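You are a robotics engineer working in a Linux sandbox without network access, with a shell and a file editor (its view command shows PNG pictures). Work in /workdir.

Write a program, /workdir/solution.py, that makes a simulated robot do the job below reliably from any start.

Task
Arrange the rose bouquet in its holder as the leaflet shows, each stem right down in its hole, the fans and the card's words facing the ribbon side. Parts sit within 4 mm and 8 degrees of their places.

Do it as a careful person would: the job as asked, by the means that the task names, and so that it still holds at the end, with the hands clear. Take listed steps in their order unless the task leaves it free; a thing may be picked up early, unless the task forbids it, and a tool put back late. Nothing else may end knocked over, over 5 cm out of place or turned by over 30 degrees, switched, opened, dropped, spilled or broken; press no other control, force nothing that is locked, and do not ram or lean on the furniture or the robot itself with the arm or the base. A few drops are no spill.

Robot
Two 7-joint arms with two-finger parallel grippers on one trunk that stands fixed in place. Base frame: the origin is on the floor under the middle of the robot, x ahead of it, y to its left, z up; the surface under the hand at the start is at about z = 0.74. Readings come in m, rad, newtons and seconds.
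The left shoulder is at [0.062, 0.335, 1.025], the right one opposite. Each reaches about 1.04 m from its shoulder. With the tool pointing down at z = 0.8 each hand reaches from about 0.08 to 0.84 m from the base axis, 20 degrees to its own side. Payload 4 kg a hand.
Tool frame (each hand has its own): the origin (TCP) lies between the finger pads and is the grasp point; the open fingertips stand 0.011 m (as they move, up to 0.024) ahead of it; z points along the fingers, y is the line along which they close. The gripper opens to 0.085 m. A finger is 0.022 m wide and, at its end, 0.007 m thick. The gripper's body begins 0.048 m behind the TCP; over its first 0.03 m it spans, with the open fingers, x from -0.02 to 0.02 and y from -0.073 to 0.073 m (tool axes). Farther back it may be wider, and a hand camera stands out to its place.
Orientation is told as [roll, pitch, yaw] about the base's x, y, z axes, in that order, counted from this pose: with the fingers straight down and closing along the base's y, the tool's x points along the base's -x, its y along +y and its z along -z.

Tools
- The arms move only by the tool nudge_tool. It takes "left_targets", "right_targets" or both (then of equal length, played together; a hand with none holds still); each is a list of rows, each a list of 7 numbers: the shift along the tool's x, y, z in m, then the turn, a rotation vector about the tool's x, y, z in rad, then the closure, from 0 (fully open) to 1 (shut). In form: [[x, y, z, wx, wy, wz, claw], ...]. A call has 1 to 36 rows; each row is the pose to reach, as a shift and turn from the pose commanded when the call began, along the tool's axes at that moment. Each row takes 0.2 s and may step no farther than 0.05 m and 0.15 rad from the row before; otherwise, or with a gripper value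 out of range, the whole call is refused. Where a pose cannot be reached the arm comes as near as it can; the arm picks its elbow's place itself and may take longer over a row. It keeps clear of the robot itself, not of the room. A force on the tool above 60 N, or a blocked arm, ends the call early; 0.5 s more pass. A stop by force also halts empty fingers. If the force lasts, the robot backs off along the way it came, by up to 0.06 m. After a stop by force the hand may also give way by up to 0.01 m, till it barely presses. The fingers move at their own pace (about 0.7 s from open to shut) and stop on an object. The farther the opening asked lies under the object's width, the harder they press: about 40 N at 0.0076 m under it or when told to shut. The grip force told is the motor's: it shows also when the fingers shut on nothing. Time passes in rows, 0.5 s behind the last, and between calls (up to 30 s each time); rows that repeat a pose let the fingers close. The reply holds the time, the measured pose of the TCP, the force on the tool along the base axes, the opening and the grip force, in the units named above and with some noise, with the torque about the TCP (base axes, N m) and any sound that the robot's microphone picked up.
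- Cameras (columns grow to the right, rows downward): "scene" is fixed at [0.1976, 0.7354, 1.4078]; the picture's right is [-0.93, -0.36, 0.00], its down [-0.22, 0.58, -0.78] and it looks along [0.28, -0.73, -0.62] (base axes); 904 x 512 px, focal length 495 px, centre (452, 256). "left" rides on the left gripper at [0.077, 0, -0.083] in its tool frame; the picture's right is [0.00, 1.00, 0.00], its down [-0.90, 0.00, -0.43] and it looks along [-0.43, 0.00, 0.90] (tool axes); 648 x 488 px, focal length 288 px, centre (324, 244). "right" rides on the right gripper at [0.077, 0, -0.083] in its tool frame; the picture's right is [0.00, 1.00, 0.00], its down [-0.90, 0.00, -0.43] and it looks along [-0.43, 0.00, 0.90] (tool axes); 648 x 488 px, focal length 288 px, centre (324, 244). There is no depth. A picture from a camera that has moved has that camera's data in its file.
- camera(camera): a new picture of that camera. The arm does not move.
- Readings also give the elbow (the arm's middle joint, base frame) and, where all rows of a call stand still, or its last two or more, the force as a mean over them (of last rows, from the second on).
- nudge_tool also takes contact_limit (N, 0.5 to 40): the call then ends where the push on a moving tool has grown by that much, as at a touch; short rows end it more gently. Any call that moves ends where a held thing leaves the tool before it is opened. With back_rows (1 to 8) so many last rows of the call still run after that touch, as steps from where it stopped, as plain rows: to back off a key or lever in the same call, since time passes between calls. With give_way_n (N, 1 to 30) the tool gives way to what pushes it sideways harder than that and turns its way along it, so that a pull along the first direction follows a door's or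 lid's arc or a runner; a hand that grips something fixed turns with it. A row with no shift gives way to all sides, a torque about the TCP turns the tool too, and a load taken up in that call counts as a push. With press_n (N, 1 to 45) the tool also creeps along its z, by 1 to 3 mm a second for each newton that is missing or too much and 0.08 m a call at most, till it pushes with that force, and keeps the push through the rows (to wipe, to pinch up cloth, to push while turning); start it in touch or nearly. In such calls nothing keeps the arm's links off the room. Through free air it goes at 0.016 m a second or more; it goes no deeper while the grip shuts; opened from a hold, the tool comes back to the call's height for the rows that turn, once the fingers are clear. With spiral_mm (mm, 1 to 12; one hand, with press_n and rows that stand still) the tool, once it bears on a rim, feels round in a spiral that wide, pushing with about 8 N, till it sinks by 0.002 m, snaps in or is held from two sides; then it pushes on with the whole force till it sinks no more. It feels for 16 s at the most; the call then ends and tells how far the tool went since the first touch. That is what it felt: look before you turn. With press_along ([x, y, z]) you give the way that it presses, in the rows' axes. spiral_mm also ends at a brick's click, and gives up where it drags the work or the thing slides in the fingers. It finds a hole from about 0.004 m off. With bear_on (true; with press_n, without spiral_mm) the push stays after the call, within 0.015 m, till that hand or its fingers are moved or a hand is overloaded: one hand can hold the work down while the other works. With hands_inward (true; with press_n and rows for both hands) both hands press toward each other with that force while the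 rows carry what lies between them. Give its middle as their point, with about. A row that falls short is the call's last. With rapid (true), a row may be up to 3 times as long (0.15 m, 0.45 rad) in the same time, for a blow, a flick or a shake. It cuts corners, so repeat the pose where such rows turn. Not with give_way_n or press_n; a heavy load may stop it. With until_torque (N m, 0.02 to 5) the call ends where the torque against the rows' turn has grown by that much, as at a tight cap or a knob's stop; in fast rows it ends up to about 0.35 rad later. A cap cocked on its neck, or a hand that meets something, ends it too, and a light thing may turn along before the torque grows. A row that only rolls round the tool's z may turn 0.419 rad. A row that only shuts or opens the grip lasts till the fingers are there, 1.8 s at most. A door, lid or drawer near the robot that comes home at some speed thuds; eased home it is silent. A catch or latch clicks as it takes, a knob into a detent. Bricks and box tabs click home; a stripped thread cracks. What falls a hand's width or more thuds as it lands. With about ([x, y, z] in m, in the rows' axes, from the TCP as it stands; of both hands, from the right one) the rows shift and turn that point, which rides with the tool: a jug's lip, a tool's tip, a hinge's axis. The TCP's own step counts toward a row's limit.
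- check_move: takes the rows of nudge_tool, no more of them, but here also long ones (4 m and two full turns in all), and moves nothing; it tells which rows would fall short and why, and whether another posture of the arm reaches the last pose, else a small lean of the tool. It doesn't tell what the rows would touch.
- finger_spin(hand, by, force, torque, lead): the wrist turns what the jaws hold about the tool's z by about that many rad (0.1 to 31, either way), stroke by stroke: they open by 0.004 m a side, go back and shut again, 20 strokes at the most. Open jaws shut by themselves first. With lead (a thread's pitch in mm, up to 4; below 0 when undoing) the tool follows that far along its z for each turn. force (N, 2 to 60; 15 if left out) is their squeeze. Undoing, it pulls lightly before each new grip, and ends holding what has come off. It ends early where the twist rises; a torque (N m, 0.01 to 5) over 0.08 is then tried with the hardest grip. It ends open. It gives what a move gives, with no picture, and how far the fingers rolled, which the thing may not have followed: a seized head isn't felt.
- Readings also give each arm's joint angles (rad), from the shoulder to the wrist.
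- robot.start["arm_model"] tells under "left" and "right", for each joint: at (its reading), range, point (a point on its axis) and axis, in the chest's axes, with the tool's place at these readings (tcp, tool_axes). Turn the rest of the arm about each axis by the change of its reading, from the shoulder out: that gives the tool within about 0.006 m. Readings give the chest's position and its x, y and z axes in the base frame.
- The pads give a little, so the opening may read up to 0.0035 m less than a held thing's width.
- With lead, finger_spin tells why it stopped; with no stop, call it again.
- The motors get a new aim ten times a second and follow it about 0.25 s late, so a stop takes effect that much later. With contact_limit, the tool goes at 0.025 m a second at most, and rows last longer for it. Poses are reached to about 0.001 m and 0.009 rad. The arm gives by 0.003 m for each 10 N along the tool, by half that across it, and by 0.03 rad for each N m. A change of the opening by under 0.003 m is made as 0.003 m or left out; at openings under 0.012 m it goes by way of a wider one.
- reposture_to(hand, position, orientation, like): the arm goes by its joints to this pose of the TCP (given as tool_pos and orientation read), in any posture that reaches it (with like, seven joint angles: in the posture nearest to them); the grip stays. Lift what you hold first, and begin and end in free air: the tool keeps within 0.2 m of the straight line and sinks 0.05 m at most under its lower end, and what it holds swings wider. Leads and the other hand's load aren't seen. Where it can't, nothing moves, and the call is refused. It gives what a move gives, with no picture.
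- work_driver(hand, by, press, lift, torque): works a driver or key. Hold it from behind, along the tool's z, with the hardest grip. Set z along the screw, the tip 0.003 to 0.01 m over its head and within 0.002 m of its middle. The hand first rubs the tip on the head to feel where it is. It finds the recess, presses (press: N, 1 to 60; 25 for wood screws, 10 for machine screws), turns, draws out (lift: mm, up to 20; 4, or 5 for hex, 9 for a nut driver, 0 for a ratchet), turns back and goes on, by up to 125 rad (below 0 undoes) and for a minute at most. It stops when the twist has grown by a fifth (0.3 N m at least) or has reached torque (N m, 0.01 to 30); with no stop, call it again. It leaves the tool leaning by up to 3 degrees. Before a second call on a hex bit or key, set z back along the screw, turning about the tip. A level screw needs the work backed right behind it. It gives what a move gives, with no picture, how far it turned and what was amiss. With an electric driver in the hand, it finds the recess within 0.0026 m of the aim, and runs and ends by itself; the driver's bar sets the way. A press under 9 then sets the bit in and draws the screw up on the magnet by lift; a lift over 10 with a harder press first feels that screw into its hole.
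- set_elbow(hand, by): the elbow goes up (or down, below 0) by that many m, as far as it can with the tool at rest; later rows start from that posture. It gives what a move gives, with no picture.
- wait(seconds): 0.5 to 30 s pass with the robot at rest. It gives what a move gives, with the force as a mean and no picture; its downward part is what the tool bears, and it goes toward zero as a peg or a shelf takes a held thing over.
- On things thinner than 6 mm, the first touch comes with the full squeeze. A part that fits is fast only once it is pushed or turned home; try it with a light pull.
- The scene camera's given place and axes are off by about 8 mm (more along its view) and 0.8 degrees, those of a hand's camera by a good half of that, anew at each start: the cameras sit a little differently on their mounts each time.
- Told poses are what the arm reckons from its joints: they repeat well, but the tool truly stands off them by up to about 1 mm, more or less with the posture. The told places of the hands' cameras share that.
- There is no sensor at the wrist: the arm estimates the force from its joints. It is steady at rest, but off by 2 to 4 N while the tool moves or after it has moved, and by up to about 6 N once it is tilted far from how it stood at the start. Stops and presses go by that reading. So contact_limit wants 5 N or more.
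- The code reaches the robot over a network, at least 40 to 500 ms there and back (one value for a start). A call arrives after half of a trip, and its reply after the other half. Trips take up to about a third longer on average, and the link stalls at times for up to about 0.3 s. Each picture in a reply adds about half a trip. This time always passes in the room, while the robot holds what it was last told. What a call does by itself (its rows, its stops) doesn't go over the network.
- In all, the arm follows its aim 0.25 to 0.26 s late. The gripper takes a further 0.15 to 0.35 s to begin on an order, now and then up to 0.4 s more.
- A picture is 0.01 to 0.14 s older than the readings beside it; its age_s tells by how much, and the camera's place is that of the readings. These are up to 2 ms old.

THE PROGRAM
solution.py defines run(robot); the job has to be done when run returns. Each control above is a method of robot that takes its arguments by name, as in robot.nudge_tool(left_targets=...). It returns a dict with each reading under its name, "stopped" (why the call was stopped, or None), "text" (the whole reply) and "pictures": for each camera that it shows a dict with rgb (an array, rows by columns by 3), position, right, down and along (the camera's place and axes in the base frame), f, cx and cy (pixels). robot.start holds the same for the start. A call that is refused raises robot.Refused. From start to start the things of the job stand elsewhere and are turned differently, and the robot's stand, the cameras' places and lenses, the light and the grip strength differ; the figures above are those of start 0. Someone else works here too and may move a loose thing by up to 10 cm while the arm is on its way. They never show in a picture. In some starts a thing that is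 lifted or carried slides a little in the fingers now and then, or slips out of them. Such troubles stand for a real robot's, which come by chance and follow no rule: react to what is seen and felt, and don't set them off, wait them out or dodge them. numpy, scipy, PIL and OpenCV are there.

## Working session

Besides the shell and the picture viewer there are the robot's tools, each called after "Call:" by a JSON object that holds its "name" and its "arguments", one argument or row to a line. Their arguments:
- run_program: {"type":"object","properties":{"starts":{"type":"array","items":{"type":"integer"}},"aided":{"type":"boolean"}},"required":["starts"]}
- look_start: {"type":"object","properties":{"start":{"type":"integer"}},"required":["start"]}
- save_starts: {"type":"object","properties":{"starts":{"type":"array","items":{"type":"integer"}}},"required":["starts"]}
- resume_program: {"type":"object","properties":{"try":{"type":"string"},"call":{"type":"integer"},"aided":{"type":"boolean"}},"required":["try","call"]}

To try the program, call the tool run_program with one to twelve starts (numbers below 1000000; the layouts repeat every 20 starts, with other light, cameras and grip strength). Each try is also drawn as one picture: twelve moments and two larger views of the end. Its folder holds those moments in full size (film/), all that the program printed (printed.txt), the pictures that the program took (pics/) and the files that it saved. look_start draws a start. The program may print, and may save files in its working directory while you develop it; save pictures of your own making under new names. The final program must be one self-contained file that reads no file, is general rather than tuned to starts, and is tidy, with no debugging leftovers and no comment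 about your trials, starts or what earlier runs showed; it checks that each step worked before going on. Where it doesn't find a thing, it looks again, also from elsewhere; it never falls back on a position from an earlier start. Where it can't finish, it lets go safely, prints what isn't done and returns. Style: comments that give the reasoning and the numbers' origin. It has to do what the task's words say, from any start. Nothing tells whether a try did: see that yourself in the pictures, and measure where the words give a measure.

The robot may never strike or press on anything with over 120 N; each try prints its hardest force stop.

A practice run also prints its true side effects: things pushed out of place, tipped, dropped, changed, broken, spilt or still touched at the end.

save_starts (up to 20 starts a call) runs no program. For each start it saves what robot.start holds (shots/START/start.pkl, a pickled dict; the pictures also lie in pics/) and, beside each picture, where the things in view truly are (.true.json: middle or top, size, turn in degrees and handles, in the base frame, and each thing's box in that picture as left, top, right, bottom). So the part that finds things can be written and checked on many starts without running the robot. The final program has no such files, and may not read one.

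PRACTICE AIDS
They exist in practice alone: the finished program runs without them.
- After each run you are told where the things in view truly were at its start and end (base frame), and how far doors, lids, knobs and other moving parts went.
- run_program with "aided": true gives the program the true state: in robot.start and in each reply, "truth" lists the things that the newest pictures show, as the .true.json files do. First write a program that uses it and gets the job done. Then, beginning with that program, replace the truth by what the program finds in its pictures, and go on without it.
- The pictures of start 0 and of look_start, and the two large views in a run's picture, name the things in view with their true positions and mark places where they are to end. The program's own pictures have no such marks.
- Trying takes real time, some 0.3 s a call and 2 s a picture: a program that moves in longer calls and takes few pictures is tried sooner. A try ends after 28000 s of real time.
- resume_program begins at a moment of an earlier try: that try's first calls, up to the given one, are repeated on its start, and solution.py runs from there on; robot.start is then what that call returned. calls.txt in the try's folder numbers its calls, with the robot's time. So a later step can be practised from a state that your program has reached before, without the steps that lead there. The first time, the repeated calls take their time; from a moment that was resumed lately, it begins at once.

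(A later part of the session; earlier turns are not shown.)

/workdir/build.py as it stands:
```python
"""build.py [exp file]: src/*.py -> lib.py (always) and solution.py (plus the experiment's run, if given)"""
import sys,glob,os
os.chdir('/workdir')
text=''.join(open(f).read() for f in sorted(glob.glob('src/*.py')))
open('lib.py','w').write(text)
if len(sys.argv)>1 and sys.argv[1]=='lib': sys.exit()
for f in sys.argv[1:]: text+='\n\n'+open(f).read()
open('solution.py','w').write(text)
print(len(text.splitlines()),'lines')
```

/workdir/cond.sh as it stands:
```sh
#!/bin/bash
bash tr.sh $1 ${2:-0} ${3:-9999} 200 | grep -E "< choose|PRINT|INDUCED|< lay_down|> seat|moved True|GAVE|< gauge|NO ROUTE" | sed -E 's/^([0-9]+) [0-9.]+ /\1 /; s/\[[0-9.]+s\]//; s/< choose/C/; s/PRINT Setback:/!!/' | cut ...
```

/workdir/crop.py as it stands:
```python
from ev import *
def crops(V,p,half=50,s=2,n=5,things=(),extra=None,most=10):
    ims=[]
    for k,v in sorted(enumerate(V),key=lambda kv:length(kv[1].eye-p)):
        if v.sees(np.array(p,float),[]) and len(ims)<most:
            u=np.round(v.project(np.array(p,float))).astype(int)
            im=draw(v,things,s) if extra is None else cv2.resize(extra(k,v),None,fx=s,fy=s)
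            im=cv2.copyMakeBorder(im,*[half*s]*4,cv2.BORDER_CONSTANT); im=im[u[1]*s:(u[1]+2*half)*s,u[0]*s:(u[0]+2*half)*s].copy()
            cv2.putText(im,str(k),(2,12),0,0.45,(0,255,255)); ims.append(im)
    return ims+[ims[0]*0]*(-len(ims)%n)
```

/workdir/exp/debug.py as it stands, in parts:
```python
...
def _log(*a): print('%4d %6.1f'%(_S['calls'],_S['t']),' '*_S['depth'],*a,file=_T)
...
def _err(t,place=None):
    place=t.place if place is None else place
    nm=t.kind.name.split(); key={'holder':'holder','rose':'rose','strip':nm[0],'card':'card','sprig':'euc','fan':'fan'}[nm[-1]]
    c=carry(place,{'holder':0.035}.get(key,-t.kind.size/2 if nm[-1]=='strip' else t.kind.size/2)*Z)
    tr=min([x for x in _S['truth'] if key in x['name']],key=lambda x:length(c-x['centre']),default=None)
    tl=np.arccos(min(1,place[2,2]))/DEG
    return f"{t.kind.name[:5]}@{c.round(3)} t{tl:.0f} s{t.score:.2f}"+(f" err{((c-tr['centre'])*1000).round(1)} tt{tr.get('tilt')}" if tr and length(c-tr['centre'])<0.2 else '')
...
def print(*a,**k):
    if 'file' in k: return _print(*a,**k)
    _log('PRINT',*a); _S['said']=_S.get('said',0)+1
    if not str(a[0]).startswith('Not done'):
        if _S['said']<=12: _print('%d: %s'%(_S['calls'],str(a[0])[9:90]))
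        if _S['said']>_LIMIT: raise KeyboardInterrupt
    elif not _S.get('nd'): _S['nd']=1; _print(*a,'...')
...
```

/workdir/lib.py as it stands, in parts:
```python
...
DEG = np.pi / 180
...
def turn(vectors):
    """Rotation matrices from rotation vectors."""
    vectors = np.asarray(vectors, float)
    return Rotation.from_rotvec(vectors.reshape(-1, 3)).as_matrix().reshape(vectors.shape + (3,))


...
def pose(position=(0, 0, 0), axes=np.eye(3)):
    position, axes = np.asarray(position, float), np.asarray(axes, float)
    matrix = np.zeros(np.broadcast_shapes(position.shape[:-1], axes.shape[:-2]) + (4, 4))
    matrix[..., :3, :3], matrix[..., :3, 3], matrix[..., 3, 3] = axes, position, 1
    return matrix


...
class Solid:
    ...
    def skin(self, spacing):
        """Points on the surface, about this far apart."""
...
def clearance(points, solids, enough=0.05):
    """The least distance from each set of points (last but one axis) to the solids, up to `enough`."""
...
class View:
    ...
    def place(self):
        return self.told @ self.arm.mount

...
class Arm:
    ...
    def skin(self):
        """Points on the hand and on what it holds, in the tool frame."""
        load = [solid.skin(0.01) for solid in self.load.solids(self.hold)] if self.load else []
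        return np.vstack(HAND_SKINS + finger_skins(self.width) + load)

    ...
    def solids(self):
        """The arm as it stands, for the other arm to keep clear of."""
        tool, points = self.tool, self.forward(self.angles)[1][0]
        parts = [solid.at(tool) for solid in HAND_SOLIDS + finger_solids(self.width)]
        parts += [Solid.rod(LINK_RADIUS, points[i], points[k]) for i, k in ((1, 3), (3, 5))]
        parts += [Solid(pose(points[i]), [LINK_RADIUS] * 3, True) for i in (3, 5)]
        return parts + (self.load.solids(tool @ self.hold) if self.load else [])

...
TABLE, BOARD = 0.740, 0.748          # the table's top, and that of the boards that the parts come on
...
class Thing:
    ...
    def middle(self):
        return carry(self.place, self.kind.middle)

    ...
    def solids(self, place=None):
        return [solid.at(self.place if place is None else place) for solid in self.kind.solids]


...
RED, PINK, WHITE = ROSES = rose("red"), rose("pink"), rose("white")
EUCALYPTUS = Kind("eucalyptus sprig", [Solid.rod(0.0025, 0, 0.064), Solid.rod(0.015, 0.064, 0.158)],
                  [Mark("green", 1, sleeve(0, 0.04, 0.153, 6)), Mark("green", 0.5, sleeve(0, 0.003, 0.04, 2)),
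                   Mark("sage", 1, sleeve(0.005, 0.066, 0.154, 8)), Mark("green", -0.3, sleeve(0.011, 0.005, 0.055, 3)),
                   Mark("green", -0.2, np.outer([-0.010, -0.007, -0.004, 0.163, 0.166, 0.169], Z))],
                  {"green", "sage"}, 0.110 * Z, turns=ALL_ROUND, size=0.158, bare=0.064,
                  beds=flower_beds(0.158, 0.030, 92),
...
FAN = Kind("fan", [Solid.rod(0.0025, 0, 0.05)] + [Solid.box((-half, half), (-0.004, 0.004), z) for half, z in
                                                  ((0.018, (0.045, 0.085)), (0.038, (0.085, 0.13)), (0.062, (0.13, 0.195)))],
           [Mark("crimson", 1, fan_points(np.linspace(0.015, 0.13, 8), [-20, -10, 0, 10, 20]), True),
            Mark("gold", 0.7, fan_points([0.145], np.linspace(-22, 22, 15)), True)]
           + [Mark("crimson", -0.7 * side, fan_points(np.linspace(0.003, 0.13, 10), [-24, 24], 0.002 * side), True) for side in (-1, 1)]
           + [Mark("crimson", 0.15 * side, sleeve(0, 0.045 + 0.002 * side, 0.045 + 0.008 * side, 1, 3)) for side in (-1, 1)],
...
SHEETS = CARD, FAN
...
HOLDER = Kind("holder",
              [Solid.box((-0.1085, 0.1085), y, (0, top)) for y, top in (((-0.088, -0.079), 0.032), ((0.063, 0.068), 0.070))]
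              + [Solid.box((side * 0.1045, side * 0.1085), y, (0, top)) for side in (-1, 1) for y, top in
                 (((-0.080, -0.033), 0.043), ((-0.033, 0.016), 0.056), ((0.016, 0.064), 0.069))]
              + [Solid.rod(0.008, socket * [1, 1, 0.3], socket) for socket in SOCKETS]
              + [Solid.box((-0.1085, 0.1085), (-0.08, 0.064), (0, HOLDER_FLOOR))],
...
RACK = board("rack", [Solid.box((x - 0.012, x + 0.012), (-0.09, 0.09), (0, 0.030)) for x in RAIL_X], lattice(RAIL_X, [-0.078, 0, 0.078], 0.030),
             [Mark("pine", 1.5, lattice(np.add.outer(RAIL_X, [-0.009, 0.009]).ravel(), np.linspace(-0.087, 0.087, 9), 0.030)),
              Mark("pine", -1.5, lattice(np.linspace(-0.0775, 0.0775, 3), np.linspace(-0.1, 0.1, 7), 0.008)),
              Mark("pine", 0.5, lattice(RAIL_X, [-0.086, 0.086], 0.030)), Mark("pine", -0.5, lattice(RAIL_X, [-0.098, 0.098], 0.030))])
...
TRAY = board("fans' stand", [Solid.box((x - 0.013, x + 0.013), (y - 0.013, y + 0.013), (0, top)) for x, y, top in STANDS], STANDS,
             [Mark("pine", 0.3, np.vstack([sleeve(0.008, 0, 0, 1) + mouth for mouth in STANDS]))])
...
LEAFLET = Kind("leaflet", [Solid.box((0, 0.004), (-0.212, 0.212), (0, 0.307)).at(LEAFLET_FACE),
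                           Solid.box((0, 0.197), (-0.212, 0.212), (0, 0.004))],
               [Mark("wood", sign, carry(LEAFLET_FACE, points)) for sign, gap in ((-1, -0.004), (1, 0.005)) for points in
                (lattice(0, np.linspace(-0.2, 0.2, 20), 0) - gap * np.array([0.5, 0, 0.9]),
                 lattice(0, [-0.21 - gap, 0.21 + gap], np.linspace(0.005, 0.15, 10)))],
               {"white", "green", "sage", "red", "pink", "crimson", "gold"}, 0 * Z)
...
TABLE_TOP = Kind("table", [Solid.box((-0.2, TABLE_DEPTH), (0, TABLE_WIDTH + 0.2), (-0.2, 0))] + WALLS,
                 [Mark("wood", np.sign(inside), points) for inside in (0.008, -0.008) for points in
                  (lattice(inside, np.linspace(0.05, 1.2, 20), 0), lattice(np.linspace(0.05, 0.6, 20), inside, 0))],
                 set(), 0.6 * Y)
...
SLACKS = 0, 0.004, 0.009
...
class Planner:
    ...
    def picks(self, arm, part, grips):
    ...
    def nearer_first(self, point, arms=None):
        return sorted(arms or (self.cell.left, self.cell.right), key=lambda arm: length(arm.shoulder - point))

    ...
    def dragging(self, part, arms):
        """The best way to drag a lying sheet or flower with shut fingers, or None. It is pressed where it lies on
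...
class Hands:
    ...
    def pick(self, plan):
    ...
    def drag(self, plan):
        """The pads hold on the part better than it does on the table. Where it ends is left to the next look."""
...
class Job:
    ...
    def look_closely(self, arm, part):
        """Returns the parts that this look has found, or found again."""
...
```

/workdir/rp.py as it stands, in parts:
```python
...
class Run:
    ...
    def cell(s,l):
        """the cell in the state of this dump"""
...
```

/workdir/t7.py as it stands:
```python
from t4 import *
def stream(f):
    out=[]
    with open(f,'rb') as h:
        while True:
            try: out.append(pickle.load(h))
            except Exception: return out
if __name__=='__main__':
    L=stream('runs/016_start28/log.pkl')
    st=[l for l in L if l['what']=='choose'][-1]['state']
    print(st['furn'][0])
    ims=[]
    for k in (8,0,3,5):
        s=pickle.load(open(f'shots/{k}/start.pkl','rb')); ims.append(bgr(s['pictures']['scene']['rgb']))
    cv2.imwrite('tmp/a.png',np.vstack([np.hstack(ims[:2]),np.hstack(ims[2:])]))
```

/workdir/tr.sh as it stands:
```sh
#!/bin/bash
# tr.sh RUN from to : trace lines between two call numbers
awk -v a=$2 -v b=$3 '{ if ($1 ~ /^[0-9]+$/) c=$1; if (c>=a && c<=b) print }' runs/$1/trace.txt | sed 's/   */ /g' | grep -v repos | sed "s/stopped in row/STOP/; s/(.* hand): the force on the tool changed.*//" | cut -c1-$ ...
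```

Call:
{"name": "resume_program", "arguments": {
  "try": "028_start158",
  "call": 850,
  "aided": true
}}

```text
start 158: the program ran to its end; ended at 4033 s after 1927 calls; force stops 0; side effects: none; picture: runs/029_start158/film.png
truly, at the start (base frame, m): bouquet holder middle [0.447, -0.082, 0.775], turned -180.0 degrees; low foam strip middle [0.279, 0.297, 0.77], turned -85.0 degrees; medium foam strip middle [0.365, 0.201, 0.78], turned -88.0 degrees; tall foam strip middle [0.439, 0.203, 0.79], turned -88.0 degrees; short rose middle [0.322, -0.233, 0.756], turned 168.0 degrees; short rose middle [0.301, -0.389, 0.802], turned -88.0 degrees; short rose middle [0.304, -0.467, 0.802], turned -88.0 degrees; short rose middle [0.378, -0.254, 0.757], turned 48.0 degrees; short rose middle [0.379, -0.385, 0.802], turned -89.0 degrees; short rose middle [0.368, -0.434, 0.801], turned 167.0 degrees; short rose middle [0.456, -0.308, 0.802], turned -88.0 degrees; short rose middle [0.458, -0.386, 0.802], turned -88.0 degrees; short rose middle [0.575, -0.626, 0.755], turned 97.0 degrees; eucalyptus sprig middle [0.518, -0.219, 0.755], turned 119.0 degrees; eucalyptus sprig middle [0.554, -0.275, 0.763], turned -164.0 degrees; card pick middle [0.534, -0.462, 0.828], turned -88.0 degrees
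truly, at the end (base frame, m): bouquet holder middle [0.447, -0.082, 0.775], turned -180.0 degrees; low foam strip middle [0.446, -0.025, 0.768], turned 1.0 degrees; medium foam strip middle [0.446, -0.074, 0.778], turned 0.0 degrees; tall foam strip middle [0.448, -0.124, 0.788], turned 0.0 degrees; short rose middle [0.393, -0.025, 0.808], turned 55.0 degrees; short rose middle [0.497, -0.026, 0.808], turned -50.0 degrees; short rose middle [0.419, -0.075, 0.828], turned -95.0 degrees; short rose middle [0.473, -0.073, 0.828], turned 8.0 degrees; short rose middle [0.448, -0.024, 0.808], turned -126.0 degrees; short rose middle [0.351, -0.398, 0.763], turned -158.0 degrees; short rose middle [0.369, -0.076, 0.828], turned -49.0 degrees; short rose middle [0.525, -0.075, 0.828], turned -89.0 degrees; short rose middle [0.401, -0.124, 0.848], turned -84.0 degrees; eucalyptus sprig middle [0.43, -0.389, 0.763], turned -174.0 degrees; eucalyptus sprig middle [0.491, -0.388, 0.763], turned -162.0 degrees; card pick middle [0.533, -0.463, 0.828], turned -88.0 degrees
76: the holder is not to be seen
142: the holder is not to be seen
644: no part for the low strip is to be seen
870: no part for the low strip is to be seen
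1077: no part for the low strip is to be seen
1282: no part for the low strip is to be seen
1491: no part for the low strip can be gripped
1712: no part for the low strip can be gripped
Not done: the low strip ...
real 1400 cpu 430 pics 530
```

```bash
cd /workdir && cat rp.py | head -60
```

```text
from t7 import *
def tray_of(r):
    if not hasattr(r,'tray'): r.tray=Survey(r.of(r.get('stock',0))).find_board(TRAY,1)
    return replace(r.tray)
class Run:
    def __init__(s,name):
        s.name=name; s.k=int(name.split('start')[1]); s.L=stream(f'/workdir/runs/{name}/log.pkl'); s.snaps={l['call']:l for l in s.L if l['what']=='snap'}
        s.byn={l['n']:l for l in s.snaps.values()}
        s.files=[f for f in sorted(glob.glob(f'/workdir/runs/{name}/pics/*.png')) if not f.split('/')[-1].startswith('000')]
        s.files.sort(key=lambda f:int(f.split('/')[-1].split('_')[0]))
        s.c=Cell(FakeRobot(s.k))
        for l in s.snaps.values(): a=getattr(s.c,l['side']); a.mount,a.cast=l['mount'],l['cast']
    def view(s,l):
        v=View(dict(l['pic'],rgb=cv2.imread(s.files[l['n']-1])[...,::-1].copy()),getattr(s.c,l['side']),[Solid(*p) for p in l['parts']]); v.call=l['call']; v.n=l['n']; v.snap=l; return v
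    def views(s,calls): return [s.view(s.snaps[c]) for c in calls]
    def get(s,what,call): return next(l for l in s.L if l['what']==what and l['call']>=call)
    def all(s,what): return [l for l in s.L if l['what']==what]
    def of(s,l): return [s.view(s.byn[n]) for n in l['views']]
    def cell(s,l):
        """the cell in the state of this dump"""
        st=l['state']; sc=s.c.scene=Scene(); f=lambda t: t and Thing(KINDS[t[0]],t[1].copy(),*t[2:])
        sc.table,sc.leaflet,rack,sc.holder,*tray=map(f,st['furn']); sc.loose=[f(t) for t in st['loose']]; sc.boards=[rack]+(tray or [tray_of(s)])
        for slot,(m,t) in zip(sc.slots,st['slots']): slot.mouth,slot.part=m.copy(),f(t)
        sn=s.snaps[max(c for c in s.snaps if c<=l['call'])]
        for a in (s.c.left,s.c.right): setq(a,sn['q'][a.side])
        s.truth=sn['truth']
        return s.c
def show(ims,n=3,s=1,f='tmp/a.png'):
    ims=[cv2.resize(i,None,fx=s,fy=s,interpolation=cv2.INTER_AREA if s<1 else cv2.INTER_CUBIC) for i in ims]; ims+=[ims[0]*0]*(-len(ims)%n)
    cv2.imwrite('/workdir/'+f,np.vstack([np.hstack(ims[i:i+n]) for i in range(0,len(ims),n)]))
def desc(t): return f'{t.kind.name[:6]}@{t.middle.round(3)} t{np.arccos(min(1,t.axis[2]))/DEG:.0f} s{t.score:.2f}'
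```

```bash
cd /workdir && cat > mkres.py <<'EOF'
"""mkres.py RUN call: writes exp/restore.py, a practice hook that sets the scene as the run knew it at that call"""
import sys,pickle; sys.path.insert(0,'/workdir')
from crop import *
r=Run(sys.argv[1]); call=int(sys.argv[2]); l=[l for l in r.L if 'state' in l and l['call']<=call][-1]; print('state of call',l['call'])
blob=pickle.dumps((l['state'],{a.side:(a.mount,a.cast) for a in (r.c.left,r.c.right)}))
open('exp/restore.py','w').write(f'''# practice only
_ji=Job.__init__
def _restore(self,robot):
    _ji(self,robot); st,cams=pickle.loads({blob!r}); sc=self.scene
    K={{k.name:k for k in ROSES+STRIPS+SHEETS+(EUCALYPTUS,HOLDER,RACK,TRAY,LEAFLET,TABLE_TOP)}}; f=lambda t: t and Thing(K[t[0]],t[1].copy(),*t[2:])
    sc.table,sc.leaflet,rack,sc.holder,tray=map(f,st['furn']); sc.loose=[f(t) for t in st['loose']]; sc.boards=[rack,tray]
    for slot,(m,t) in zip(sc.slots,st['slots']): slot.mouth,slot.part=m.copy(),f(t)
    for a in self.arms: a.mount,a.cast=cams[a.side]
    self.surveys,self.survey_due=1,False
Job.__init__=_restore
_LIMIT=7
''')
EOF
python3 mkres.py 028_start158 850 && python3 build.py exp/debug.py exp/channel.py exp/restore.py
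```

```text
state of call 850
2744 lines
```

Call:
{"name": "resume_program", "arguments": {
  "try": "028_start158",
  "call": 850,
  "aided": true
}}

```text
start 158: the program ran to its end; ended at 2789 s after 602 calls; force stops 0; side effects: none; picture: runs/030_start158/film.png
truly, at the start (base frame, m): bouquet holder middle [0.447, -0.082, 0.775], turned -180.0 degrees; low foam strip middle [0.279, 0.297, 0.77], turned -85.0 degrees; medium foam strip middle [0.365, 0.201, 0.78], turned -88.0 degrees; tall foam strip middle [0.439, 0.203, 0.79], turned -88.0 degrees; short rose middle [0.322, -0.233, 0.756], turned 168.0 degrees; short rose middle [0.301, -0.389, 0.802], turned -88.0 degrees; short rose middle [0.304, -0.467, 0.802], turned -88.0 degrees; short rose middle [0.378, -0.254, 0.757], turned 48.0 degrees; short rose middle [0.379, -0.385, 0.802], turned -89.0 degrees; short rose middle [0.368, -0.434, 0.801], turned 167.0 degrees; short rose middle [0.456, -0.308, 0.802], turned -88.0 degrees; short rose middle [0.458, -0.386, 0.802], turned -88.0 degrees; short rose middle [0.575, -0.626, 0.755], turned 97.0 degrees; eucalyptus sprig middle [0.518, -0.219, 0.755], turned 119.0 degrees; eucalyptus sprig middle [0.554, -0.275, 0.763], turned -164.0 degrees; card pick middle [0.534, -0.462, 0.828], turned -88.0 degrees
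truly, at the end (base frame, m): bouquet holder middle [0.447, -0.082, 0.775], turned -180.0 degrees; low foam strip middle [0.446, -0.025, 0.768], turned 1.0 degrees; medium foam strip middle [0.446, -0.074, 0.778], turned 0.0 degrees; tall foam strip middle [0.447, -0.124, 0.788], turned 0.0 degrees; short rose middle [0.393, -0.025, 0.808], turned 55.0 degrees; short rose middle [0.497, -0.026, 0.808], turned -50.0 degrees; short rose middle [0.419, -0.075, 0.828], turned -95.0 degrees; short rose middle [0.473, -0.073, 0.828], turned 8.0 degrees; short rose middle [0.448, -0.024, 0.808], turned -126.0 degrees; short rose middle [0.494, -0.123, 0.848], turned -110.0 degrees; short rose middle [0.369, -0.076, 0.828], turned -49.0 degrees; short rose middle [0.525, -0.075, 0.828], turned -90.0 degrees; short rose middle [0.4, -0.123, 0.848], turned -85.0 degrees; eucalyptus sprig middle [0.359, -0.122, 0.873], turned 94.0 degrees; eucalyptus sprig middle [0.539, -0.121, 0.873], turned 137.0 degrees; card pick middle [0.378, -0.311, 0.828], turned 1.0 degrees
ABORTED
real 674 cpu 252 pics 119
```

```bash
cd /workdir && bash cond.sh 030_start158 0 9999 170 | head -50; bash tr.sh 030_start158 0 9999 170 | grep -A12 -E "> pick red" | head -16; bash tr.sh 030_start158 0 9999 170 | grep -A8 -E "> drag" | head -30
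```

```text
 132 1750.0 C right red r@[ 0.35 -0.395 0.765] t79 s0.94 err[-0.9 2.5 2.5] tt83 slant -80 w0.041 cost 7.0 -> LAY 
 144 1781.7 C right red r@[ 0.35 -0.396 0.766] t81 s0.91 err[-0.8 1.8 2.7] tt83 slant -80 w0.041 cost 7.5 -> LAY 
 164 1824.5 < lay_down red r@[ 0.438 -0.65 0.755] t80 s1.00 
 164 1824.5 C right red r@[ 0.438 -0.65 0.755] t80 s1.00 slant -50 w0.041 cost 1.6 -> red rose in hole 2 of the back row 
 191 1863.3 C right red r@[ 0.441 -0.651 0.758] t86 s0.92 err[-0.3 2.9 0.9] tt86 slant -50 w0.041 cost 2.0 -> red rose in hole 2 of the back row 
 218 1916.3 < gauge_stem tip [-0.5 -2.7 -2.9] tilt [-0.1 2.2] red r@[ 0.506 -0.298 0.905] t50 s0.00 err[0.1 0.6 0.8] tt50 
 218 1916.3 > seat red rose in hole 2 of the back row goal [ 0.4931 -0.1233 0.794 ]
 233 1954.7 C right eucal@[ 0.537 -0.318 0.791] t120 s0.89 err[-2.8 0.9 -1.6] tt119 slant 70 w0.0047 cost 2.1 -> eucalyptus sprig in hole 1 of the back row 
 260 1993.5 C right eucal@[ 0.537 -0.318 0.792] t120 s0.93 err[-2.9 0.6 -1.5] tt119 slant -115 w0.0047 cost 2.9 -> LAY 
 276 2045.0 < lay_down eucal@[ 0.438 -0.649 0.757] t92 s1.00 
 276 2045.0 C right eucal@[ 0.438 -0.649 0.757] t92 s1.00 slant 62 w0.0047 cost 1.8 -> eucalyptus sprig in hole 1 of the back row 
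 288 2063.8 < moved rack moved True 0.36 0.52 [ 1.6842 -7.2614] pics [279, 282, 285, 288] 
 288 2063.8 C right eucal@[ 0.443 -0.65 0.755] t93 s0.92 err[ 0.4 1.5 -0.1] tt92 slant 62 w0.0047 cost 1.8 -> eucalyptus sprig in hole 1 of the back row 
 310 2103.9 < gauge_stem tip [0.2 0.5 0.5] tilt [ 0.7 -0.5] eucal@[ 0.45 -0.296 0.911] t61 s0.00 err[-0.6 -0.7 0.7] tt61 
 310 2103.9 > seat eucalyptus sprig in hole 1 of the back row goal [ 0.537 -0.1228 0.794 ]
 325 2137.9 C right card@[ 0.534 -0.47 0.828] t2 s0.88 err[ 1.2 -6.8 -0. ] tt3 slant 0 w0.002 cost 2.7 -> part in the rack 
 334 2169.0 < moved rack moved True 0.31 0.67 [-0.6527 7.4749] pics [328, 331, 334] 
 355 2198.4 C right card@[ 0.532 -0.462 0.828] t2 s0.88 err[-0.8 0.9 -0. ] tt3 slant 0 w0.002 cost 2.7 -> part in the rack 
 377 2257.7 < gauge_stem tip [-1.5 -0.1 3.8] tilt [ 0.7 -0.1] card@[ 0.569 -0.36 0.954] t1 s0.00 err[-0.3 0.2 3.6] tt1 
 377 2257.7 > seat part in the rack goal [ 0.4528 -0.3063 0.748 ]
 392 2290.5 C right card@[ 0.453 -0.306 0.828] t0 s1.00 err[ -1.2 -0.3 -94. ] tt0 slant 0 w0.002 cost 5.2 -> part in the rack 
 410 2330.4 C right card@[ 0.455 -0.308 0.828] t0 s1.00 err[ 2.3 -1.2 0. ] tt1 slant 0 w0.002 cost 5.2 -> part in the rack 
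 432 2388.7 < gauge_stem tip [-2. -0.2 2.9] tilt [-0.4 0.2] card@[ 0.571 -0.361 0.952] t1 s0.00 err[-0.4 0.8 3.5] tt1 
 432 2388.7 > seat part in the rack goal [ 0.3778 -0.3101 0.748 ]
 447 2421.9 C right eucal@[ 0.485 -0.378 0.763] t85 s0.92 err[0.6 2. 0.2] tt92 slant -90 w0.0047 cost 3.7 -> LAY 
 462 2467.3 C right eucal@[ 0.483 -0.379 0.765] t92 s0.92 err[-1. 0.8 1.9] tt92 slant -90 w0.0047 cost 3.8 -> LAY 
 482 2521.0 < lay_down eucal@[ 0.707 -0.467 0.757] t92 s1.00 
 482 2521.0 C right eucal@[ 0.707 -0.467 0.757] t92 s1.00 slant 65 w0.0047 cost 5.7 -> part in the rack 
 509 2581.1 C right eucal@[ 0.702 -0.453 0.755] t93 s0.91 err[-2.3 0.6 0.4] tt92 slant 65 w0.0047 cost 5.8 -> part in the rack 
 521 2631.3 > seat part in the rack goal [ 0.4563 -0.3854 0.748 ]
 537 2664.3 C right eucal@[ 0.456 -0.385 0.827] t0 s1.00 err[-27.7 -5.4 64. ] tt92 slant 0 w0.029 cost 0.5 -> eucalyptus sprig in hole 5 of the back row 
 567 2707.8 C right eucal@[ 0.453 -0.379 0.827] t5 s0.84 err[-3.4 3.8 -0.3] tt2 slant 0 w0.029 cost 0.5 -> eucalyptus sprig in hole 5 of the back row 
 589 2753.1 < gauge_stem tip [0.3 0.7 1.8] tilt [-2.7 -0.4] eucal@[ 0.565 -0.359 0.951] t3 s0.00 err[-0.8 0.2 1.8] tt3 
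 589 2753.1 > seat eucalyptus sprig in hole 5 of the back row goal [ 0.3561 -0.1244 0.794 ]
 144 1781.7 > pick red rose [ 0.3401 -0.3576 0.7959]
 145 1786.5 r nudge [ 0.351 -0.3597 0.9301] F [-0.7 -0.7 0.2] w50.8 g0 
 153 1797.0 < still_there True 0.96 red r@[ 0.35 -0.396 0.766] t81 s0.91 err[-0.8 1.8 2.7] tt83 [0.1s]
 154 1800.8 r nudge 6.0 [ 0.3414 -0.3569 0.808 ] F [-0.5 1. 1.1] w50.8 g0 
 155 1803.1 r nudge 6.0 [ 0.3405 -0.357 0.7977] F [-1.4 0.2 5.2] w51.2 g0 
 157 1806.2 r nudge [ 0.34 -0.3567 0.7982] F [-0.3 1.2 4.8] w37.6 g44 
 158 1810.1 > lay_down 
 161 1816.6 r nudge 6.0 [ 0.4518 -0.6117 0.8054] F [0.5 0.4 0.9] w37.3 g43 
 162 1819.8 r nudge 6.0 [ 0.4516 -0.6122 0.7909] F [-1.2 0. 1.4] w37.3 g44 STOP 12 
 162 1819.8 > let_go off [0.3 0.4 3.4] mm
 163 1821.5 r nudge [ 0.4516 -0.6122 0.7909] F [-1.1 0.1 1.7] w47.2 g0 
 164 1824.5 < lay_down red r@[ 0.438 -0.65 0.755] t80 s1.00 [1.2s]
 164 1824.5 > choose 1
--
 191 1863.3 > pick red rose [ 0.4558 -0.606 0.7712]
 192 1866.2 r nudge [ 0.4261 -0.6579 0.9204] F [-1.1 -0.5 0.2] w51.2 g0 
```

```bash
cd /workdir && cat > exp/dragtest.py <<'EOF'
# practice only: drag each flower that lies in the rack
_tk=Job.take_next
def _dt(self):
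    arm=self.cell.right
    for part in [p for p in self.scene.loose if p.kind not in SHEETS and p.certain and not p.standing]:
        try:
            self.look_closely(arm,part); plan=self.planner.dragging(part,[arm]); _log('PRINT DRAG',_err(part),plan and plan.pick.way_out)
            if plan:
                self.hands.drag(plan); self.look_closely(arm,part)
        except Setback as e: _log('HOOK',e)
    raise KeyboardInterrupt
Job.take_next=_dt
EOF
python3 build.py exp/debug.py exp/channel.py exp/restore.py exp/dragtest.py
```

```text
2758 lines
```

Call:
{"name": "resume_program", "arguments": {
  "try": "028_start158",
  "call": 850,
  "aided": true
}}

```text
start 158: the program ran to its end; ended at 1956 s after 247 calls; force stops 0; side effects: none; picture: runs/031_start158/film.png
truly, at the start (base frame, m): bouquet holder middle [0.447, -0.082, 0.775], turned -180.0 degrees; low foam strip middle [0.279, 0.297, 0.77], turned -85.0 degrees; medium foam strip middle [0.365, 0.201, 0.78], turned -88.0 degrees; tall foam strip middle [0.439, 0.203, 0.79], turned -88.0 degrees; short rose middle [0.322, -0.233, 0.756], turned 168.0 degrees; short rose middle [0.301, -0.389, 0.802], turned -88.0 degrees; short rose middle [0.304, -0.467, 0.802], turned -88.0 degrees; short rose middle [0.378, -0.254, 0.757], turned 48.0 degrees; short rose middle [0.379, -0.385, 0.802], turned -89.0 degrees; short rose middle [0.368, -0.434, 0.801], turned 167.0 degrees; short rose middle [0.456, -0.308, 0.802], turned -88.0 degrees; short rose middle [0.458, -0.386, 0.802], turned -88.0 degrees; short rose middle [0.575, -0.626, 0.755], turned 97.0 degrees; eucalyptus sprig middle [0.518, -0.219, 0.755], turned 119.0 degrees; eucalyptus sprig middle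 [0.554, -0.275, 0.763], turned -164.0 degrees; card pick middle [0.534, -0.462, 0.828], turned -88.0 degrees
truly, at the end (base frame, m): bouquet holder middle [0.447, -0.082, 0.775], turned -180.0 degrees; low foam strip middle [0.446, -0.025, 0.768], turned 1.0 degrees; medium foam strip middle [0.446, -0.074, 0.778], turned 0.0 degrees; tall foam strip middle [0.448, -0.124, 0.788], turned 0.0 degrees; short rose middle [0.393, -0.025, 0.808], turned 55.0 degrees; short rose middle [0.497, -0.026, 0.808], turned -50.0 degrees; short rose middle [0.419, -0.075, 0.828], turned -95.0 degrees; short rose middle [0.473, -0.073, 0.828], turned 8.0 degrees; short rose middle [0.448, -0.024, 0.808], turned -126.0 degrees; short rose middle [0.347, -0.39, 0.763], turned -157.0 degrees; short rose middle [0.369, -0.076, 0.828], turned -49.0 degrees; short rose middle [0.525, -0.075, 0.828], turned -89.0 degrees; short rose middle [0.401, -0.124, 0.848], turned -84.0 degrees; eucalyptus sprig middle [0.413, -0.316, 0.763], turned -167.0 degrees; eucalyptus sprig middle [0.486, -0.324, 0.763], turned -176.0 degrees; card pick middle [0.529, -0.452, 0.828], turned -87.0 degrees
ABORTED
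real 182 cpu 42 pics 57
```

```bash
cd /workdir && bash tr.sh 031_start158 110 9999 170 | grep -vE "moved (fans|rack moved False)|take_stock|still_there" | head -60
```

```text
 132 1760.3 < moved holder moved False 0.53 pics [72, 75, 78, 81, 84, 87, 90, 93, 96, 99, 102, 105, 108, 111, 114, 117, 123, 126, 129, 132] [0.7s]
 fan@[0.542 0.151 0.846] t3 s0.77 err[ 41.1 -107.6 0.5] tt2
 fan@[0.504 0.26 0.846] t2 s0.85 err[2.5 0.7 0.5] tt2
 card@[ 0.533 -0.462 0.828] t2 s0.85 err[-0.3 1.2 -0. ] tt3
 red r@[ 0.35 -0.396 0.765] t80 s0.95 err[-1.3 2.2 1.8] tt83
 eucal@[ 0.43 -0.387 0.766] t91 s0.97 err[0. 0. 3.] tt92
 NEW eucal@[ 0.483 -0.388 0.765] t91 s0.96 err[-1.2 -0.3 2.2] tt92 [5.9s]
 132 1760.3 > look_closely right red r@[ 0.35 -0.396 0.765] t80 s0.95 err[-1.3 2.2 1.8] tt83
 red r@[ 0.35 -0.396 0.767] t80 s0.89 err[-1.2 1.8 3.5] tt83
 eucal@[ 0.429 -0.388 0.766] t91 s0.93 err[-1. -1.2 2.9] tt92 [0.5s]
 144 1785.9 PRINT DRAG red r@[ 0.35 -0.396 0.767] t80 s0.89 err[-1.2 1.8 3.5] tt83 [ 0.0023 -0.08 -0. ]
 144 1785.9 > drag red rose [ 0.3373 -0.359 0.8239] [-0.4226 0. -0.9063]
 145 1791.2 r nudge [ 0.3417 -0.4096 0.9305] F [-0.7 0. 0.6] w0.0 g36 
 152 1803.4 r nudge 6.0 [ 0.3374 -0.3587 0.8296] F [ 0.2 -0.9 0.1] w0.0 g35 
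 153 1806.3 r nudge 6.0 [ 0.3379 -0.3585 0.816 ] F [0.6 2.1 0.5] w0.0 g36 STOP 11 
 155 1812.2 > look_closely right red r@[ 0.352 -0.476 0.767] t80 s0.00 err[ 1.1 -78.2 3.5] tt83
 red r@[ 0.349 -0.395 0.766] t82 s0.83 err[-1.7 2.9 3.4] tt83
 eucal@[ 0.429 -0.389 0.765] t91 s0.92 err[-0.7 -2.2 2.3] tt92 [0.4s]
 170 1832.6 > look_closely right eucal@[ 0.429 -0.389 0.765] t91 s0.92 err[-0.7 -2.2 2.3] tt92
 red r@[ 0.351 -0.395 0.767] t82 s0.88 err[-0.3 2.6 3.7] tt83
 eucal@[ 0.43 -0.388 0.764] t92 s0.91 err[-0.3 -1.1 1.2] tt92
 eucal@[ 0.482 -0.39 0.765] t92 s0.93 err[-1.7 -2.1 2.4] tt92 [0.6s]
 182 1848.1 PRINT DRAG eucal@[ 0.43 -0.388 0.764] t92 s0.91 err[-0.3 -1.1 1.2] tt92 [-0.0023 0.08 0. ]
 182 1848.1 > drag eucalyptus sprig [ 0.432 -0.4187 0.808 ] [-0.2113 -0.366 -0.9063]
 188 1861.0 r nudge 6.0 [ 0.4322 -0.4182 0.8131] F [-0.3 -0.4 -0.1] w0.0 g35 
 189 1863.9 r nudge 6.0 [ 0.432 -0.4186 0.7998] F [ 0.4 -1. 2.6] w0.0 g35 STOP 11 
 191 1869.5 > look_closely right eucal@[ 0.427 -0.308 0.764] t92 s0.00 err[-2.5 78.9 1.2] tt92
 red r@[ 0.35 -0.396 0.766] t81 s0.92 err[-0.8 1.7 2.5] tt83
 eucal@[ 0.417 -0.324 0.763] t94 s0.92 err[-0.2 1.3 -0.2] tt92
 eucal@[ 0.483 -0.388 0.765] t92 s0.90 err[-1.3 -0.3 2.4] tt92 [0.6s]
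 206 1890.4 > look_closely right eucal@[ 0.483 -0.388 0.765] t92 s0.90 err[-1.3 -0.3 2.4] tt92
 eucal@[ 0.417 -0.326 0.763] t93 s0.88 err[-0.5 -1.1 0.5] tt92
 eucal@[ 0.483 -0.389 0.764] t92 s0.92 err[-1.1 -1.1 1.4] tt92 [0.3s]
 221 1909.0 PRINT DRAG eucal@[ 0.483 -0.389 0.764] t92 s0.92 err[-1.1 -1.1 1.4] tt92 [-0.0023 0.08 0. ]
 221 1909.0 > drag eucalyptus sprig [ 0.4881 -0.4118 0.8064] [-0.3536 -0.6124 -0.7071]
 229 1926.2 r nudge 6.0 [ 0.4881 -0.412 0.8114] F [0.3 0.3 0.5] w0.0 g36 
 230 1929.3 r nudge 6.0 [ 0.4887 -0.4108 0.7969] F [0.6 1. 0.2] w0.0 g35 STOP 12 
 232 1935.2 > look_closely right eucal@[ 0.481 -0.309 0.764] t92 s0.00 err[63.7 15.8 1.4] tt92
 247 1956.0 < moved rack moved True 0.22 0.67 [-2.5189 10.8852] pics [235, 238, 241, 247] [0.3s]
 eucal@[ 0.412 -0.318 0.764] t92 s0.90 err[-0.9 -2.4 1.2] tt92
 eucal@[ 0.485 -0.324 0.766] t91 s0.93 err[-1.2 0. 2.6] tt92 [0.3s]
```

```bash
cd /workdir && bash tr.sh 028_start159 735 830 150 | grep -vE "moved|take_stock|still_there" | head -64
```

```text
 white@[ 0.515 -0.526 0.757] t82 s0.92 [0.3s]
 745 1309.5 > choose 1
 745 1309.5 < choose right white@[ 0.515 -0.526 0.757] t82 s0.92 slant -30 w0.041 cost 3.4 -> white rose in hole 2 of the middle row [0.5s]
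 745 1309.5 > choose 1
 745 1309.5 < choose right white@[ 0.515 -0.526 0.757] t82 s0.92 slant -30 w0.041 cost 3.4 -> white rose in hole 2 of the middle row [0.8s]
 745 1309.5 > pick white rose [ 0.5179 -0.4721 0.7729]
 746 1313.8 r nudge [ 0.4596 -0.5408 0.9101] F [ 1.6 -0.8 -0.5] w50.8 g0 
 755 1329.4 r nudge 6.0 [ 0.5162 -0.4619 0.7799] F [-0.1 2.6 -0.6] w50.8 g0 
 756 1331.7 r nudge 6.0 [ 0.518 -0.4716 0.7736] F [1. 3.7 1.5] w51.3 g0 
 758 1335.1 r nudge [ 0.518 -0.4719 0.7726] F [ 0.8 3.9 -0.4] w40.7 g27 
 759 1339.0 > gauge_stem 
 777 1371.9 < find_held 0.93 pics [771, 773, 775, 777] [0.7s]
 777 1371.9 < gauge_stem tip [ 0. 1.7 -4.9] tilt [ 1.9 -1. ] white@[ 0.494 -0.386 0.912] t32 s0.00 [3.3s]
 777 1371.9 > seat white rose in hole 2 of the middle row goal [0.5281 0.0485 0.774 ]
 785 1393.2 r nudge 6.0 [0.5262 0.0359 0.9393] F [ 1.7 0.4 -0.8] w40.7 g27 STOP 24 
 786 1397.7 ! SETBACK seat the white rose in hole 2 of the middle row did not go down
 786 1397.7 PRINT Setback: the white rose in hole 2 of the middle row did not go down
 786 1397.7 > inspect right
 798 1413.9 < measure_holes holde@[0.54 0.024 0.775] t0 s0.55 7:[-0. 0.2] 10:[ 1.2 -0.7] 11:[ 1.5 -0.6] 12:[ 1.2 -0.8] 13:[ 1.5 -0.6] 14:[ 1.6 -0.7] 1
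 798 1413.9 > gauge_stem 
 815 1442.4 < find_held 0.89 pics [809, 811, 813, 815] [0.6s]
 815 1442.4 < gauge_stem tip [ 0. 1.3 -4.4] tilt [ 2. -0.9] white@[ 0.594 -0.331 0.983] t32 s0.00 [1.3s]
 815 1442.4 > seat white rose in hole 2 of the middle row goal [0.5281 0.0487 0.774 ]
 821 1458.9 r nudge 6.0 [0.5268 0.0353 0.9304] F [ 0.9 0.6 -0.5] w40.7 g27 
 822 1460.0 r nudge 6.0 [0.5264 0.0363 0.9304] F [1.2 0.8 0. ] w40.7 g26 
 824 1467.3 r nudge 6.0 [0.5261 0.0357 0.8999] F [ 1.7 -0.5 1.4] w40.7 g27 
 825 1470.5 r nudge 7.0 [0.5266 0.0352 0.8857] F [ 2.4 -0.9 1.5] w40.7 g27 STOP 12 
 826 1471.6 > let_go off [-0. -0.4 -0.5] mm
 827 1473.3 r nudge [0.5262 0.0355 0.8863] F [0.1 0.2 0. ] w47.6 g0 
 828 1476.3 > choose 2
 828 1476.3 < choose right red r@[ 0.566 -0.277 0.802] t2 s0.90 slant 0 w0.041 cost 0.2 -> red rose in hole 4 of the back row [2.7s]
 828 1476.3 > inspect right
```

```bash
cd /workdir && bash cond.sh 028_start159 960 1230 150 | head -30; bash tr.sh 028_start159 1112 1150 130 | grep -vE "moved|take_stock|still_there" | head -36
```

```text
 977 1767.7 < gauge_stem tip [-1.4 -1.2 -1.3] tilt [-1. 1.2] red r@[ 0.521 -0.287 0.91 ] t41 s0.00 
 977 1767.7 > seat red rose in hole 2 of the back row goal [0.5729 0.0745 0.794 ]
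 993 1810.2 C right eucal@[ 0.648 -0.268 0.827] t4 s0.83 slant 0 w0.029 cost 0.5 -> eucalyptus sprig in hole 5 of the back row 
1011 C right eucal@[ 0.643 -0.267 0.827] t3 s0.91 slant 0 w0.029 cost 0.5 -> eucalyptus sprig in hole 5 of the back row 
1019 !! the fingers met something on their way to the eucalyptus sprig
1028 C right eucal@[ 0.643 -0.267 0.827] t3 s0.90 slant 0 w0.029 cost 0.5 -> eucalyptus sprig in hole 5 of the back row 
1052 < gauge_stem tip [ 2.9 2.8 -0.7] tilt [-2.6 -1.4] eucal@[ 0.633 -0.263 0.948] t3 s0.00 
1052 > seat eucalyptus sprig in hole 5 of the back row goal [ 0.5935 -0.0598 0.794 ]
1065 C right eucal@[ 0.736 -0.139 0.75 ] t93 s0.81 slant -115 w0.0047 cost 3.8 -> LAY 
1077 C right eucal@[ 0.73 -0.146 0.756] t86 s0.86 slant -90 w0.0047 cost 3.7 -> LAY 
1095 < lay_down eucal@[ 0.512 -0.528 0.757] t92 s1.00 
1095 C right eucal@[ 0.512 -0.528 0.757] t92 s1.00 slant 65 w0.0047 cost 6.1 -> part in the rack 
1122 C right eucal@[ 0.511 -0.527 0.755] t93 s0.91 slant 65 w0.0047 cost 6.1 -> part in the rack 
1134 > seat part in the rack goal [ 0.487 -0.2683 0.748 ]
1142 !! the part in the rack did not go down
1154 > seat part in the rack goal [ 0.4867 -0.2676 0.748 ]
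1171 C right eucal@[ 0.487 -0.268 0.827] t0 s1.00 slant 15 w0.031 cost 1.8 -> eucalyptus sprig in hole 1 of the back row 
1192 C right eucal@[ 0.49 -0.268 0.827] t2 s0.91 slant 15 w0.031 cost 1.8 -> eucalyptus sprig in hole 1 of the back row 
1214 < gauge_stem tip [-0.8 2.8 -1.1] tilt [ 1.4 -1.3] eucal@[ 0.648 -0.267 0.945] t13 s0.00 
1214 > seat eucalyptus sprig in hole 1 of the back row goal [0.566 0.1182 0.794 ]
1227 C right card@[ 0.636 -0.349 0.828] t4 s0.90 slant 15 w0.002 cost 0.4 -> card in hole 3 of the back row 
 eucal@[ 0.511 -0.527 0.755] t93 s0.91 [0.2s]
1122 2090.0 > choose 1
1122 2090.0 < choose right eucal@[ 0.511 -0.527 0.755] t93 s0.91 slant 65 w0.0047 cost 6.1 -> part in the rack [39.9s]
1122 2090.0 > pick eucalyptus sprig [ 0.5131 -0.5522 0.7729]
1123 2121.6 r nudge [ 0.5155 -0.5227 0.9213] F [1.3 1.9 0. ] w16.1 g0 
1130 2134.7 r nudge 6.0 [ 0.5151 -0.5467 0.7826] F [0.9 2.2 2.4] w16.1 g0 
1131 2137.0 r nudge 6.0 [ 0.5131 -0.552 0.7732] F [ 0.3 3.3 -0.3] w16.1 g0 
1133 2140.1 r nudge [ 0.5133 -0.5519 0.7733] F [ 0.3 3.3 -0.3] w4.8 g25 
1134 2143.8 > seat part in the rack goal [ 0.487 -0.2683 0.748 ]
1141 2154.6 r nudge 6.0 [ 0.4952 -0.2824 0.8643] F [0.7 0.4 0.8] w4.8 g25 STOP 11 
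1142 2156.9 ! SETBACK seat the part in the rack did not go down
1142 2156.9 PRINT Setback: the part in the rack did not go down
1142 2156.9 > inspect right
```

```bash
cd /workdir && cat > tmp/mc2.py <<'EOF'
# random lying flowers against other things: is there any pick?
import sys; sys.path.insert(0,'/workdir')
from crop import *
r=Run('028_start158'); ch=[l for l in r.all('choose') if l['call']<=913][-1]; c=r.cell(ch); sc=c.scene
P=Planner(c); sc.loose=[p for p in sc.loose if p.kind is FAN]
def best(part):
    for P.slack in SLACKS:
        for arm in P.nearer_first(part.middle):
            pk=P.picks(arm,part,part.kind.grips)
            if pk:
                s=P.slack; P.slack=0; return s
    P.slack=0
rng=np.random.default_rng(1); kind={'r':RED,'e':EUCALYPTUS}[sys.argv[1]]
everything=sc.solids(sc.table)+sc.table.solids()[1:]
for name,sol in (('holder',sc.holder.solids()),('rack',sc.boards[0].solids()),('tray',sc.boards[1].solids()),('leaflet',sc.leaflet.solids()),('walls',sc.table.solids()[1:])):
    n=0; st=collections.Counter(); tries=0
    while n<int(sys.argv[2]) and tries<60000:
        tries+=1
        yaw=rng.uniform(0,2*np.pi); tilt=(80 if kind is RED else 86)*DEG
        loc=pose([rng.uniform(0.25,0.95),rng.uniform(-0.8,0.6),TABLE+0.0025],turn(yaw*Z)@turn(tilt*Y)); part=Thing(kind,loc)
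        if not 0<clearance(part.middle[None,None],sol)[0]<0.035: continue
        pts=np.vstack([s.skin(0.005) for s in part.solids()])
        if not -0.001<clearance(pts[None],sol)[0]<0.003 or clearance(pts[None],everything)[0]<-0.001 or pts[:,0].min()<sc.table.place[0,3]: continue
        n+=1; sc.loose.append(part); b=best(part); sc.loose.remove(part); st[b]+=1
        if b is None: print('   NONE',name,part.middle.round(2),round(yaw/DEG))
    print(sys.argv[1],name,dict(st),flush=True)
EOF
(timeout 400 python3 tmp/mc2.py r 16 > tmp/o1 & timeout 400 python3 tmp/mc2.py e 16 > tmp/o2; wait); cat tmp/o1 tmp/o2 | cut -c1-90 | head -70
```

```text
   NONE holder [0.58 0.02 0.76] 87
   NONE holder [ 0.58 -0.06  0.76] 283
r holder {0: 10, 0.009: 4, None: 2}
r rack {0: 16}
   NONE tray [0.53 0.06 0.76] 359
r tray {0: 15, None: 1}
   NONE leaflet [0.58 0.03 0.76] 338
   NONE leaflet [ 0.82 -0.17  0.76] 160
   NONE leaflet [ 0.82 -0.18  0.76] 137
   NONE leaflet [ 0.82 -0.23  0.76] 232
   NONE leaflet [ 0.82 -0.17  0.76] 193
   NONE leaflet [0.81 0.03 0.76] 123
   NONE leaflet [ 0.82 -0.23  0.76] 120
r leaflet {None: 7, 0: 8, 0.004: 1}
   NONE walls [ 1.01 -0.27  0.76] 42
   NONE walls [1.   0.63 0.76] 41
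   NONE walls [ 1.01 -0.08  0.76] 340
   NONE walls [ 1.01 -0.6   0.76] 39
   NONE walls [ 1.01 -0.78  0.76] 347
   NONE walls [ 0.79 -0.83  0.76] 225
   NONE walls [ 0.48 -0.83  0.76] 203
   NONE walls [ 1.01 -0.82  0.76] 312
   NONE walls [1.01 0.15 0.76] 7
   NONE walls [ 0.34 -0.83  0.76] 206
r walls {None: 10, 0.009: 1, 0: 5}
   NONE holder [ 0.57 -0.07  0.75] 277
   NONE holder [ 0.47 -0.17  0.75] 350
   NONE holder [ 0.57 -0.02  0.75] 273
   NONE holder [ 0.58 -0.07  0.75] 80
   NONE holder [ 0.58 -0.16  0.75] 279
   NONE holder [ 0.36 -0.18  0.75] 180
   NONE holder [ 0.43 -0.17  0.75] 3
   NONE holder [ 0.53 -0.18  0.75] 4
e holder {0.009: 1, 0: 6, None: 8, 0.004: 1}
   NONE rack [ 0.58 -0.24  0.75] 278
   NONE rack [ 0.25 -0.32  0.75] 96
e rack {0: 13, 0.009: 1, None: 2}
   NONE tray [0.44 0.05 0.75] 165
   NONE tray [0.45 0.06 0.75] 173
   NONE tray [0.58 0.24 0.75] 85
e tray {0: 13, None: 3}
   NONE leaflet [ 0.82 -0.29  0.75] 49
   NONE leaflet [0.81 0.06 0.75] 94
   NONE leaflet [ 0.76 -0.33  0.75] 21
   NONE leaflet [ 0.58 -0.07  0.75] 279
   NONE leaflet [0.58 0.07 0.75] 273
   NONE leaflet [ 0.82 -0.14  0.75] 257
   NONE leaflet [ 0.82 -0.09  0.75] 101
   NONE leaflet [ 0.63 -0.33  0.75] 167
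   NONE leaflet [ 0.82 -0.02  0.75] 110
   NONE leaflet [ 0.82 -0.08  0.75] 280
   NONE leaflet [ 0.83 -0.08  0.75] 120
   NONE leaflet [0.63 0.15 0.75] 167
   NONE leaflet [ 0.71 -0.33  0.75] 162
e leaflet {0: 3, None: 13}
   NONE walls [ 0.76 -0.82  0.75] 205
   NONE walls [ 0.74 -0.82  0.75] 205
   NONE walls [ 0.92 -0.82  0.75] 338
   NONE walls [ 0.46 -0.83  0.75] 344
   NONE walls [ 0.59 -0.83  0.75] 197
   NONE walls [ 0.7  -0.83  0.75] 198
   NONE walls [ 0.51 -0.83  0.75] 339
   NONE walls [ 0.65 -0.83  0.75] 197
   NONE walls [ 1.   -0.35  0.75] 64
   NONE walls [ 0.97 -0.82  0.75] 337
   NONE walls [ 0.35 -0.83  0.75] 200
e walls {None: 11}
```

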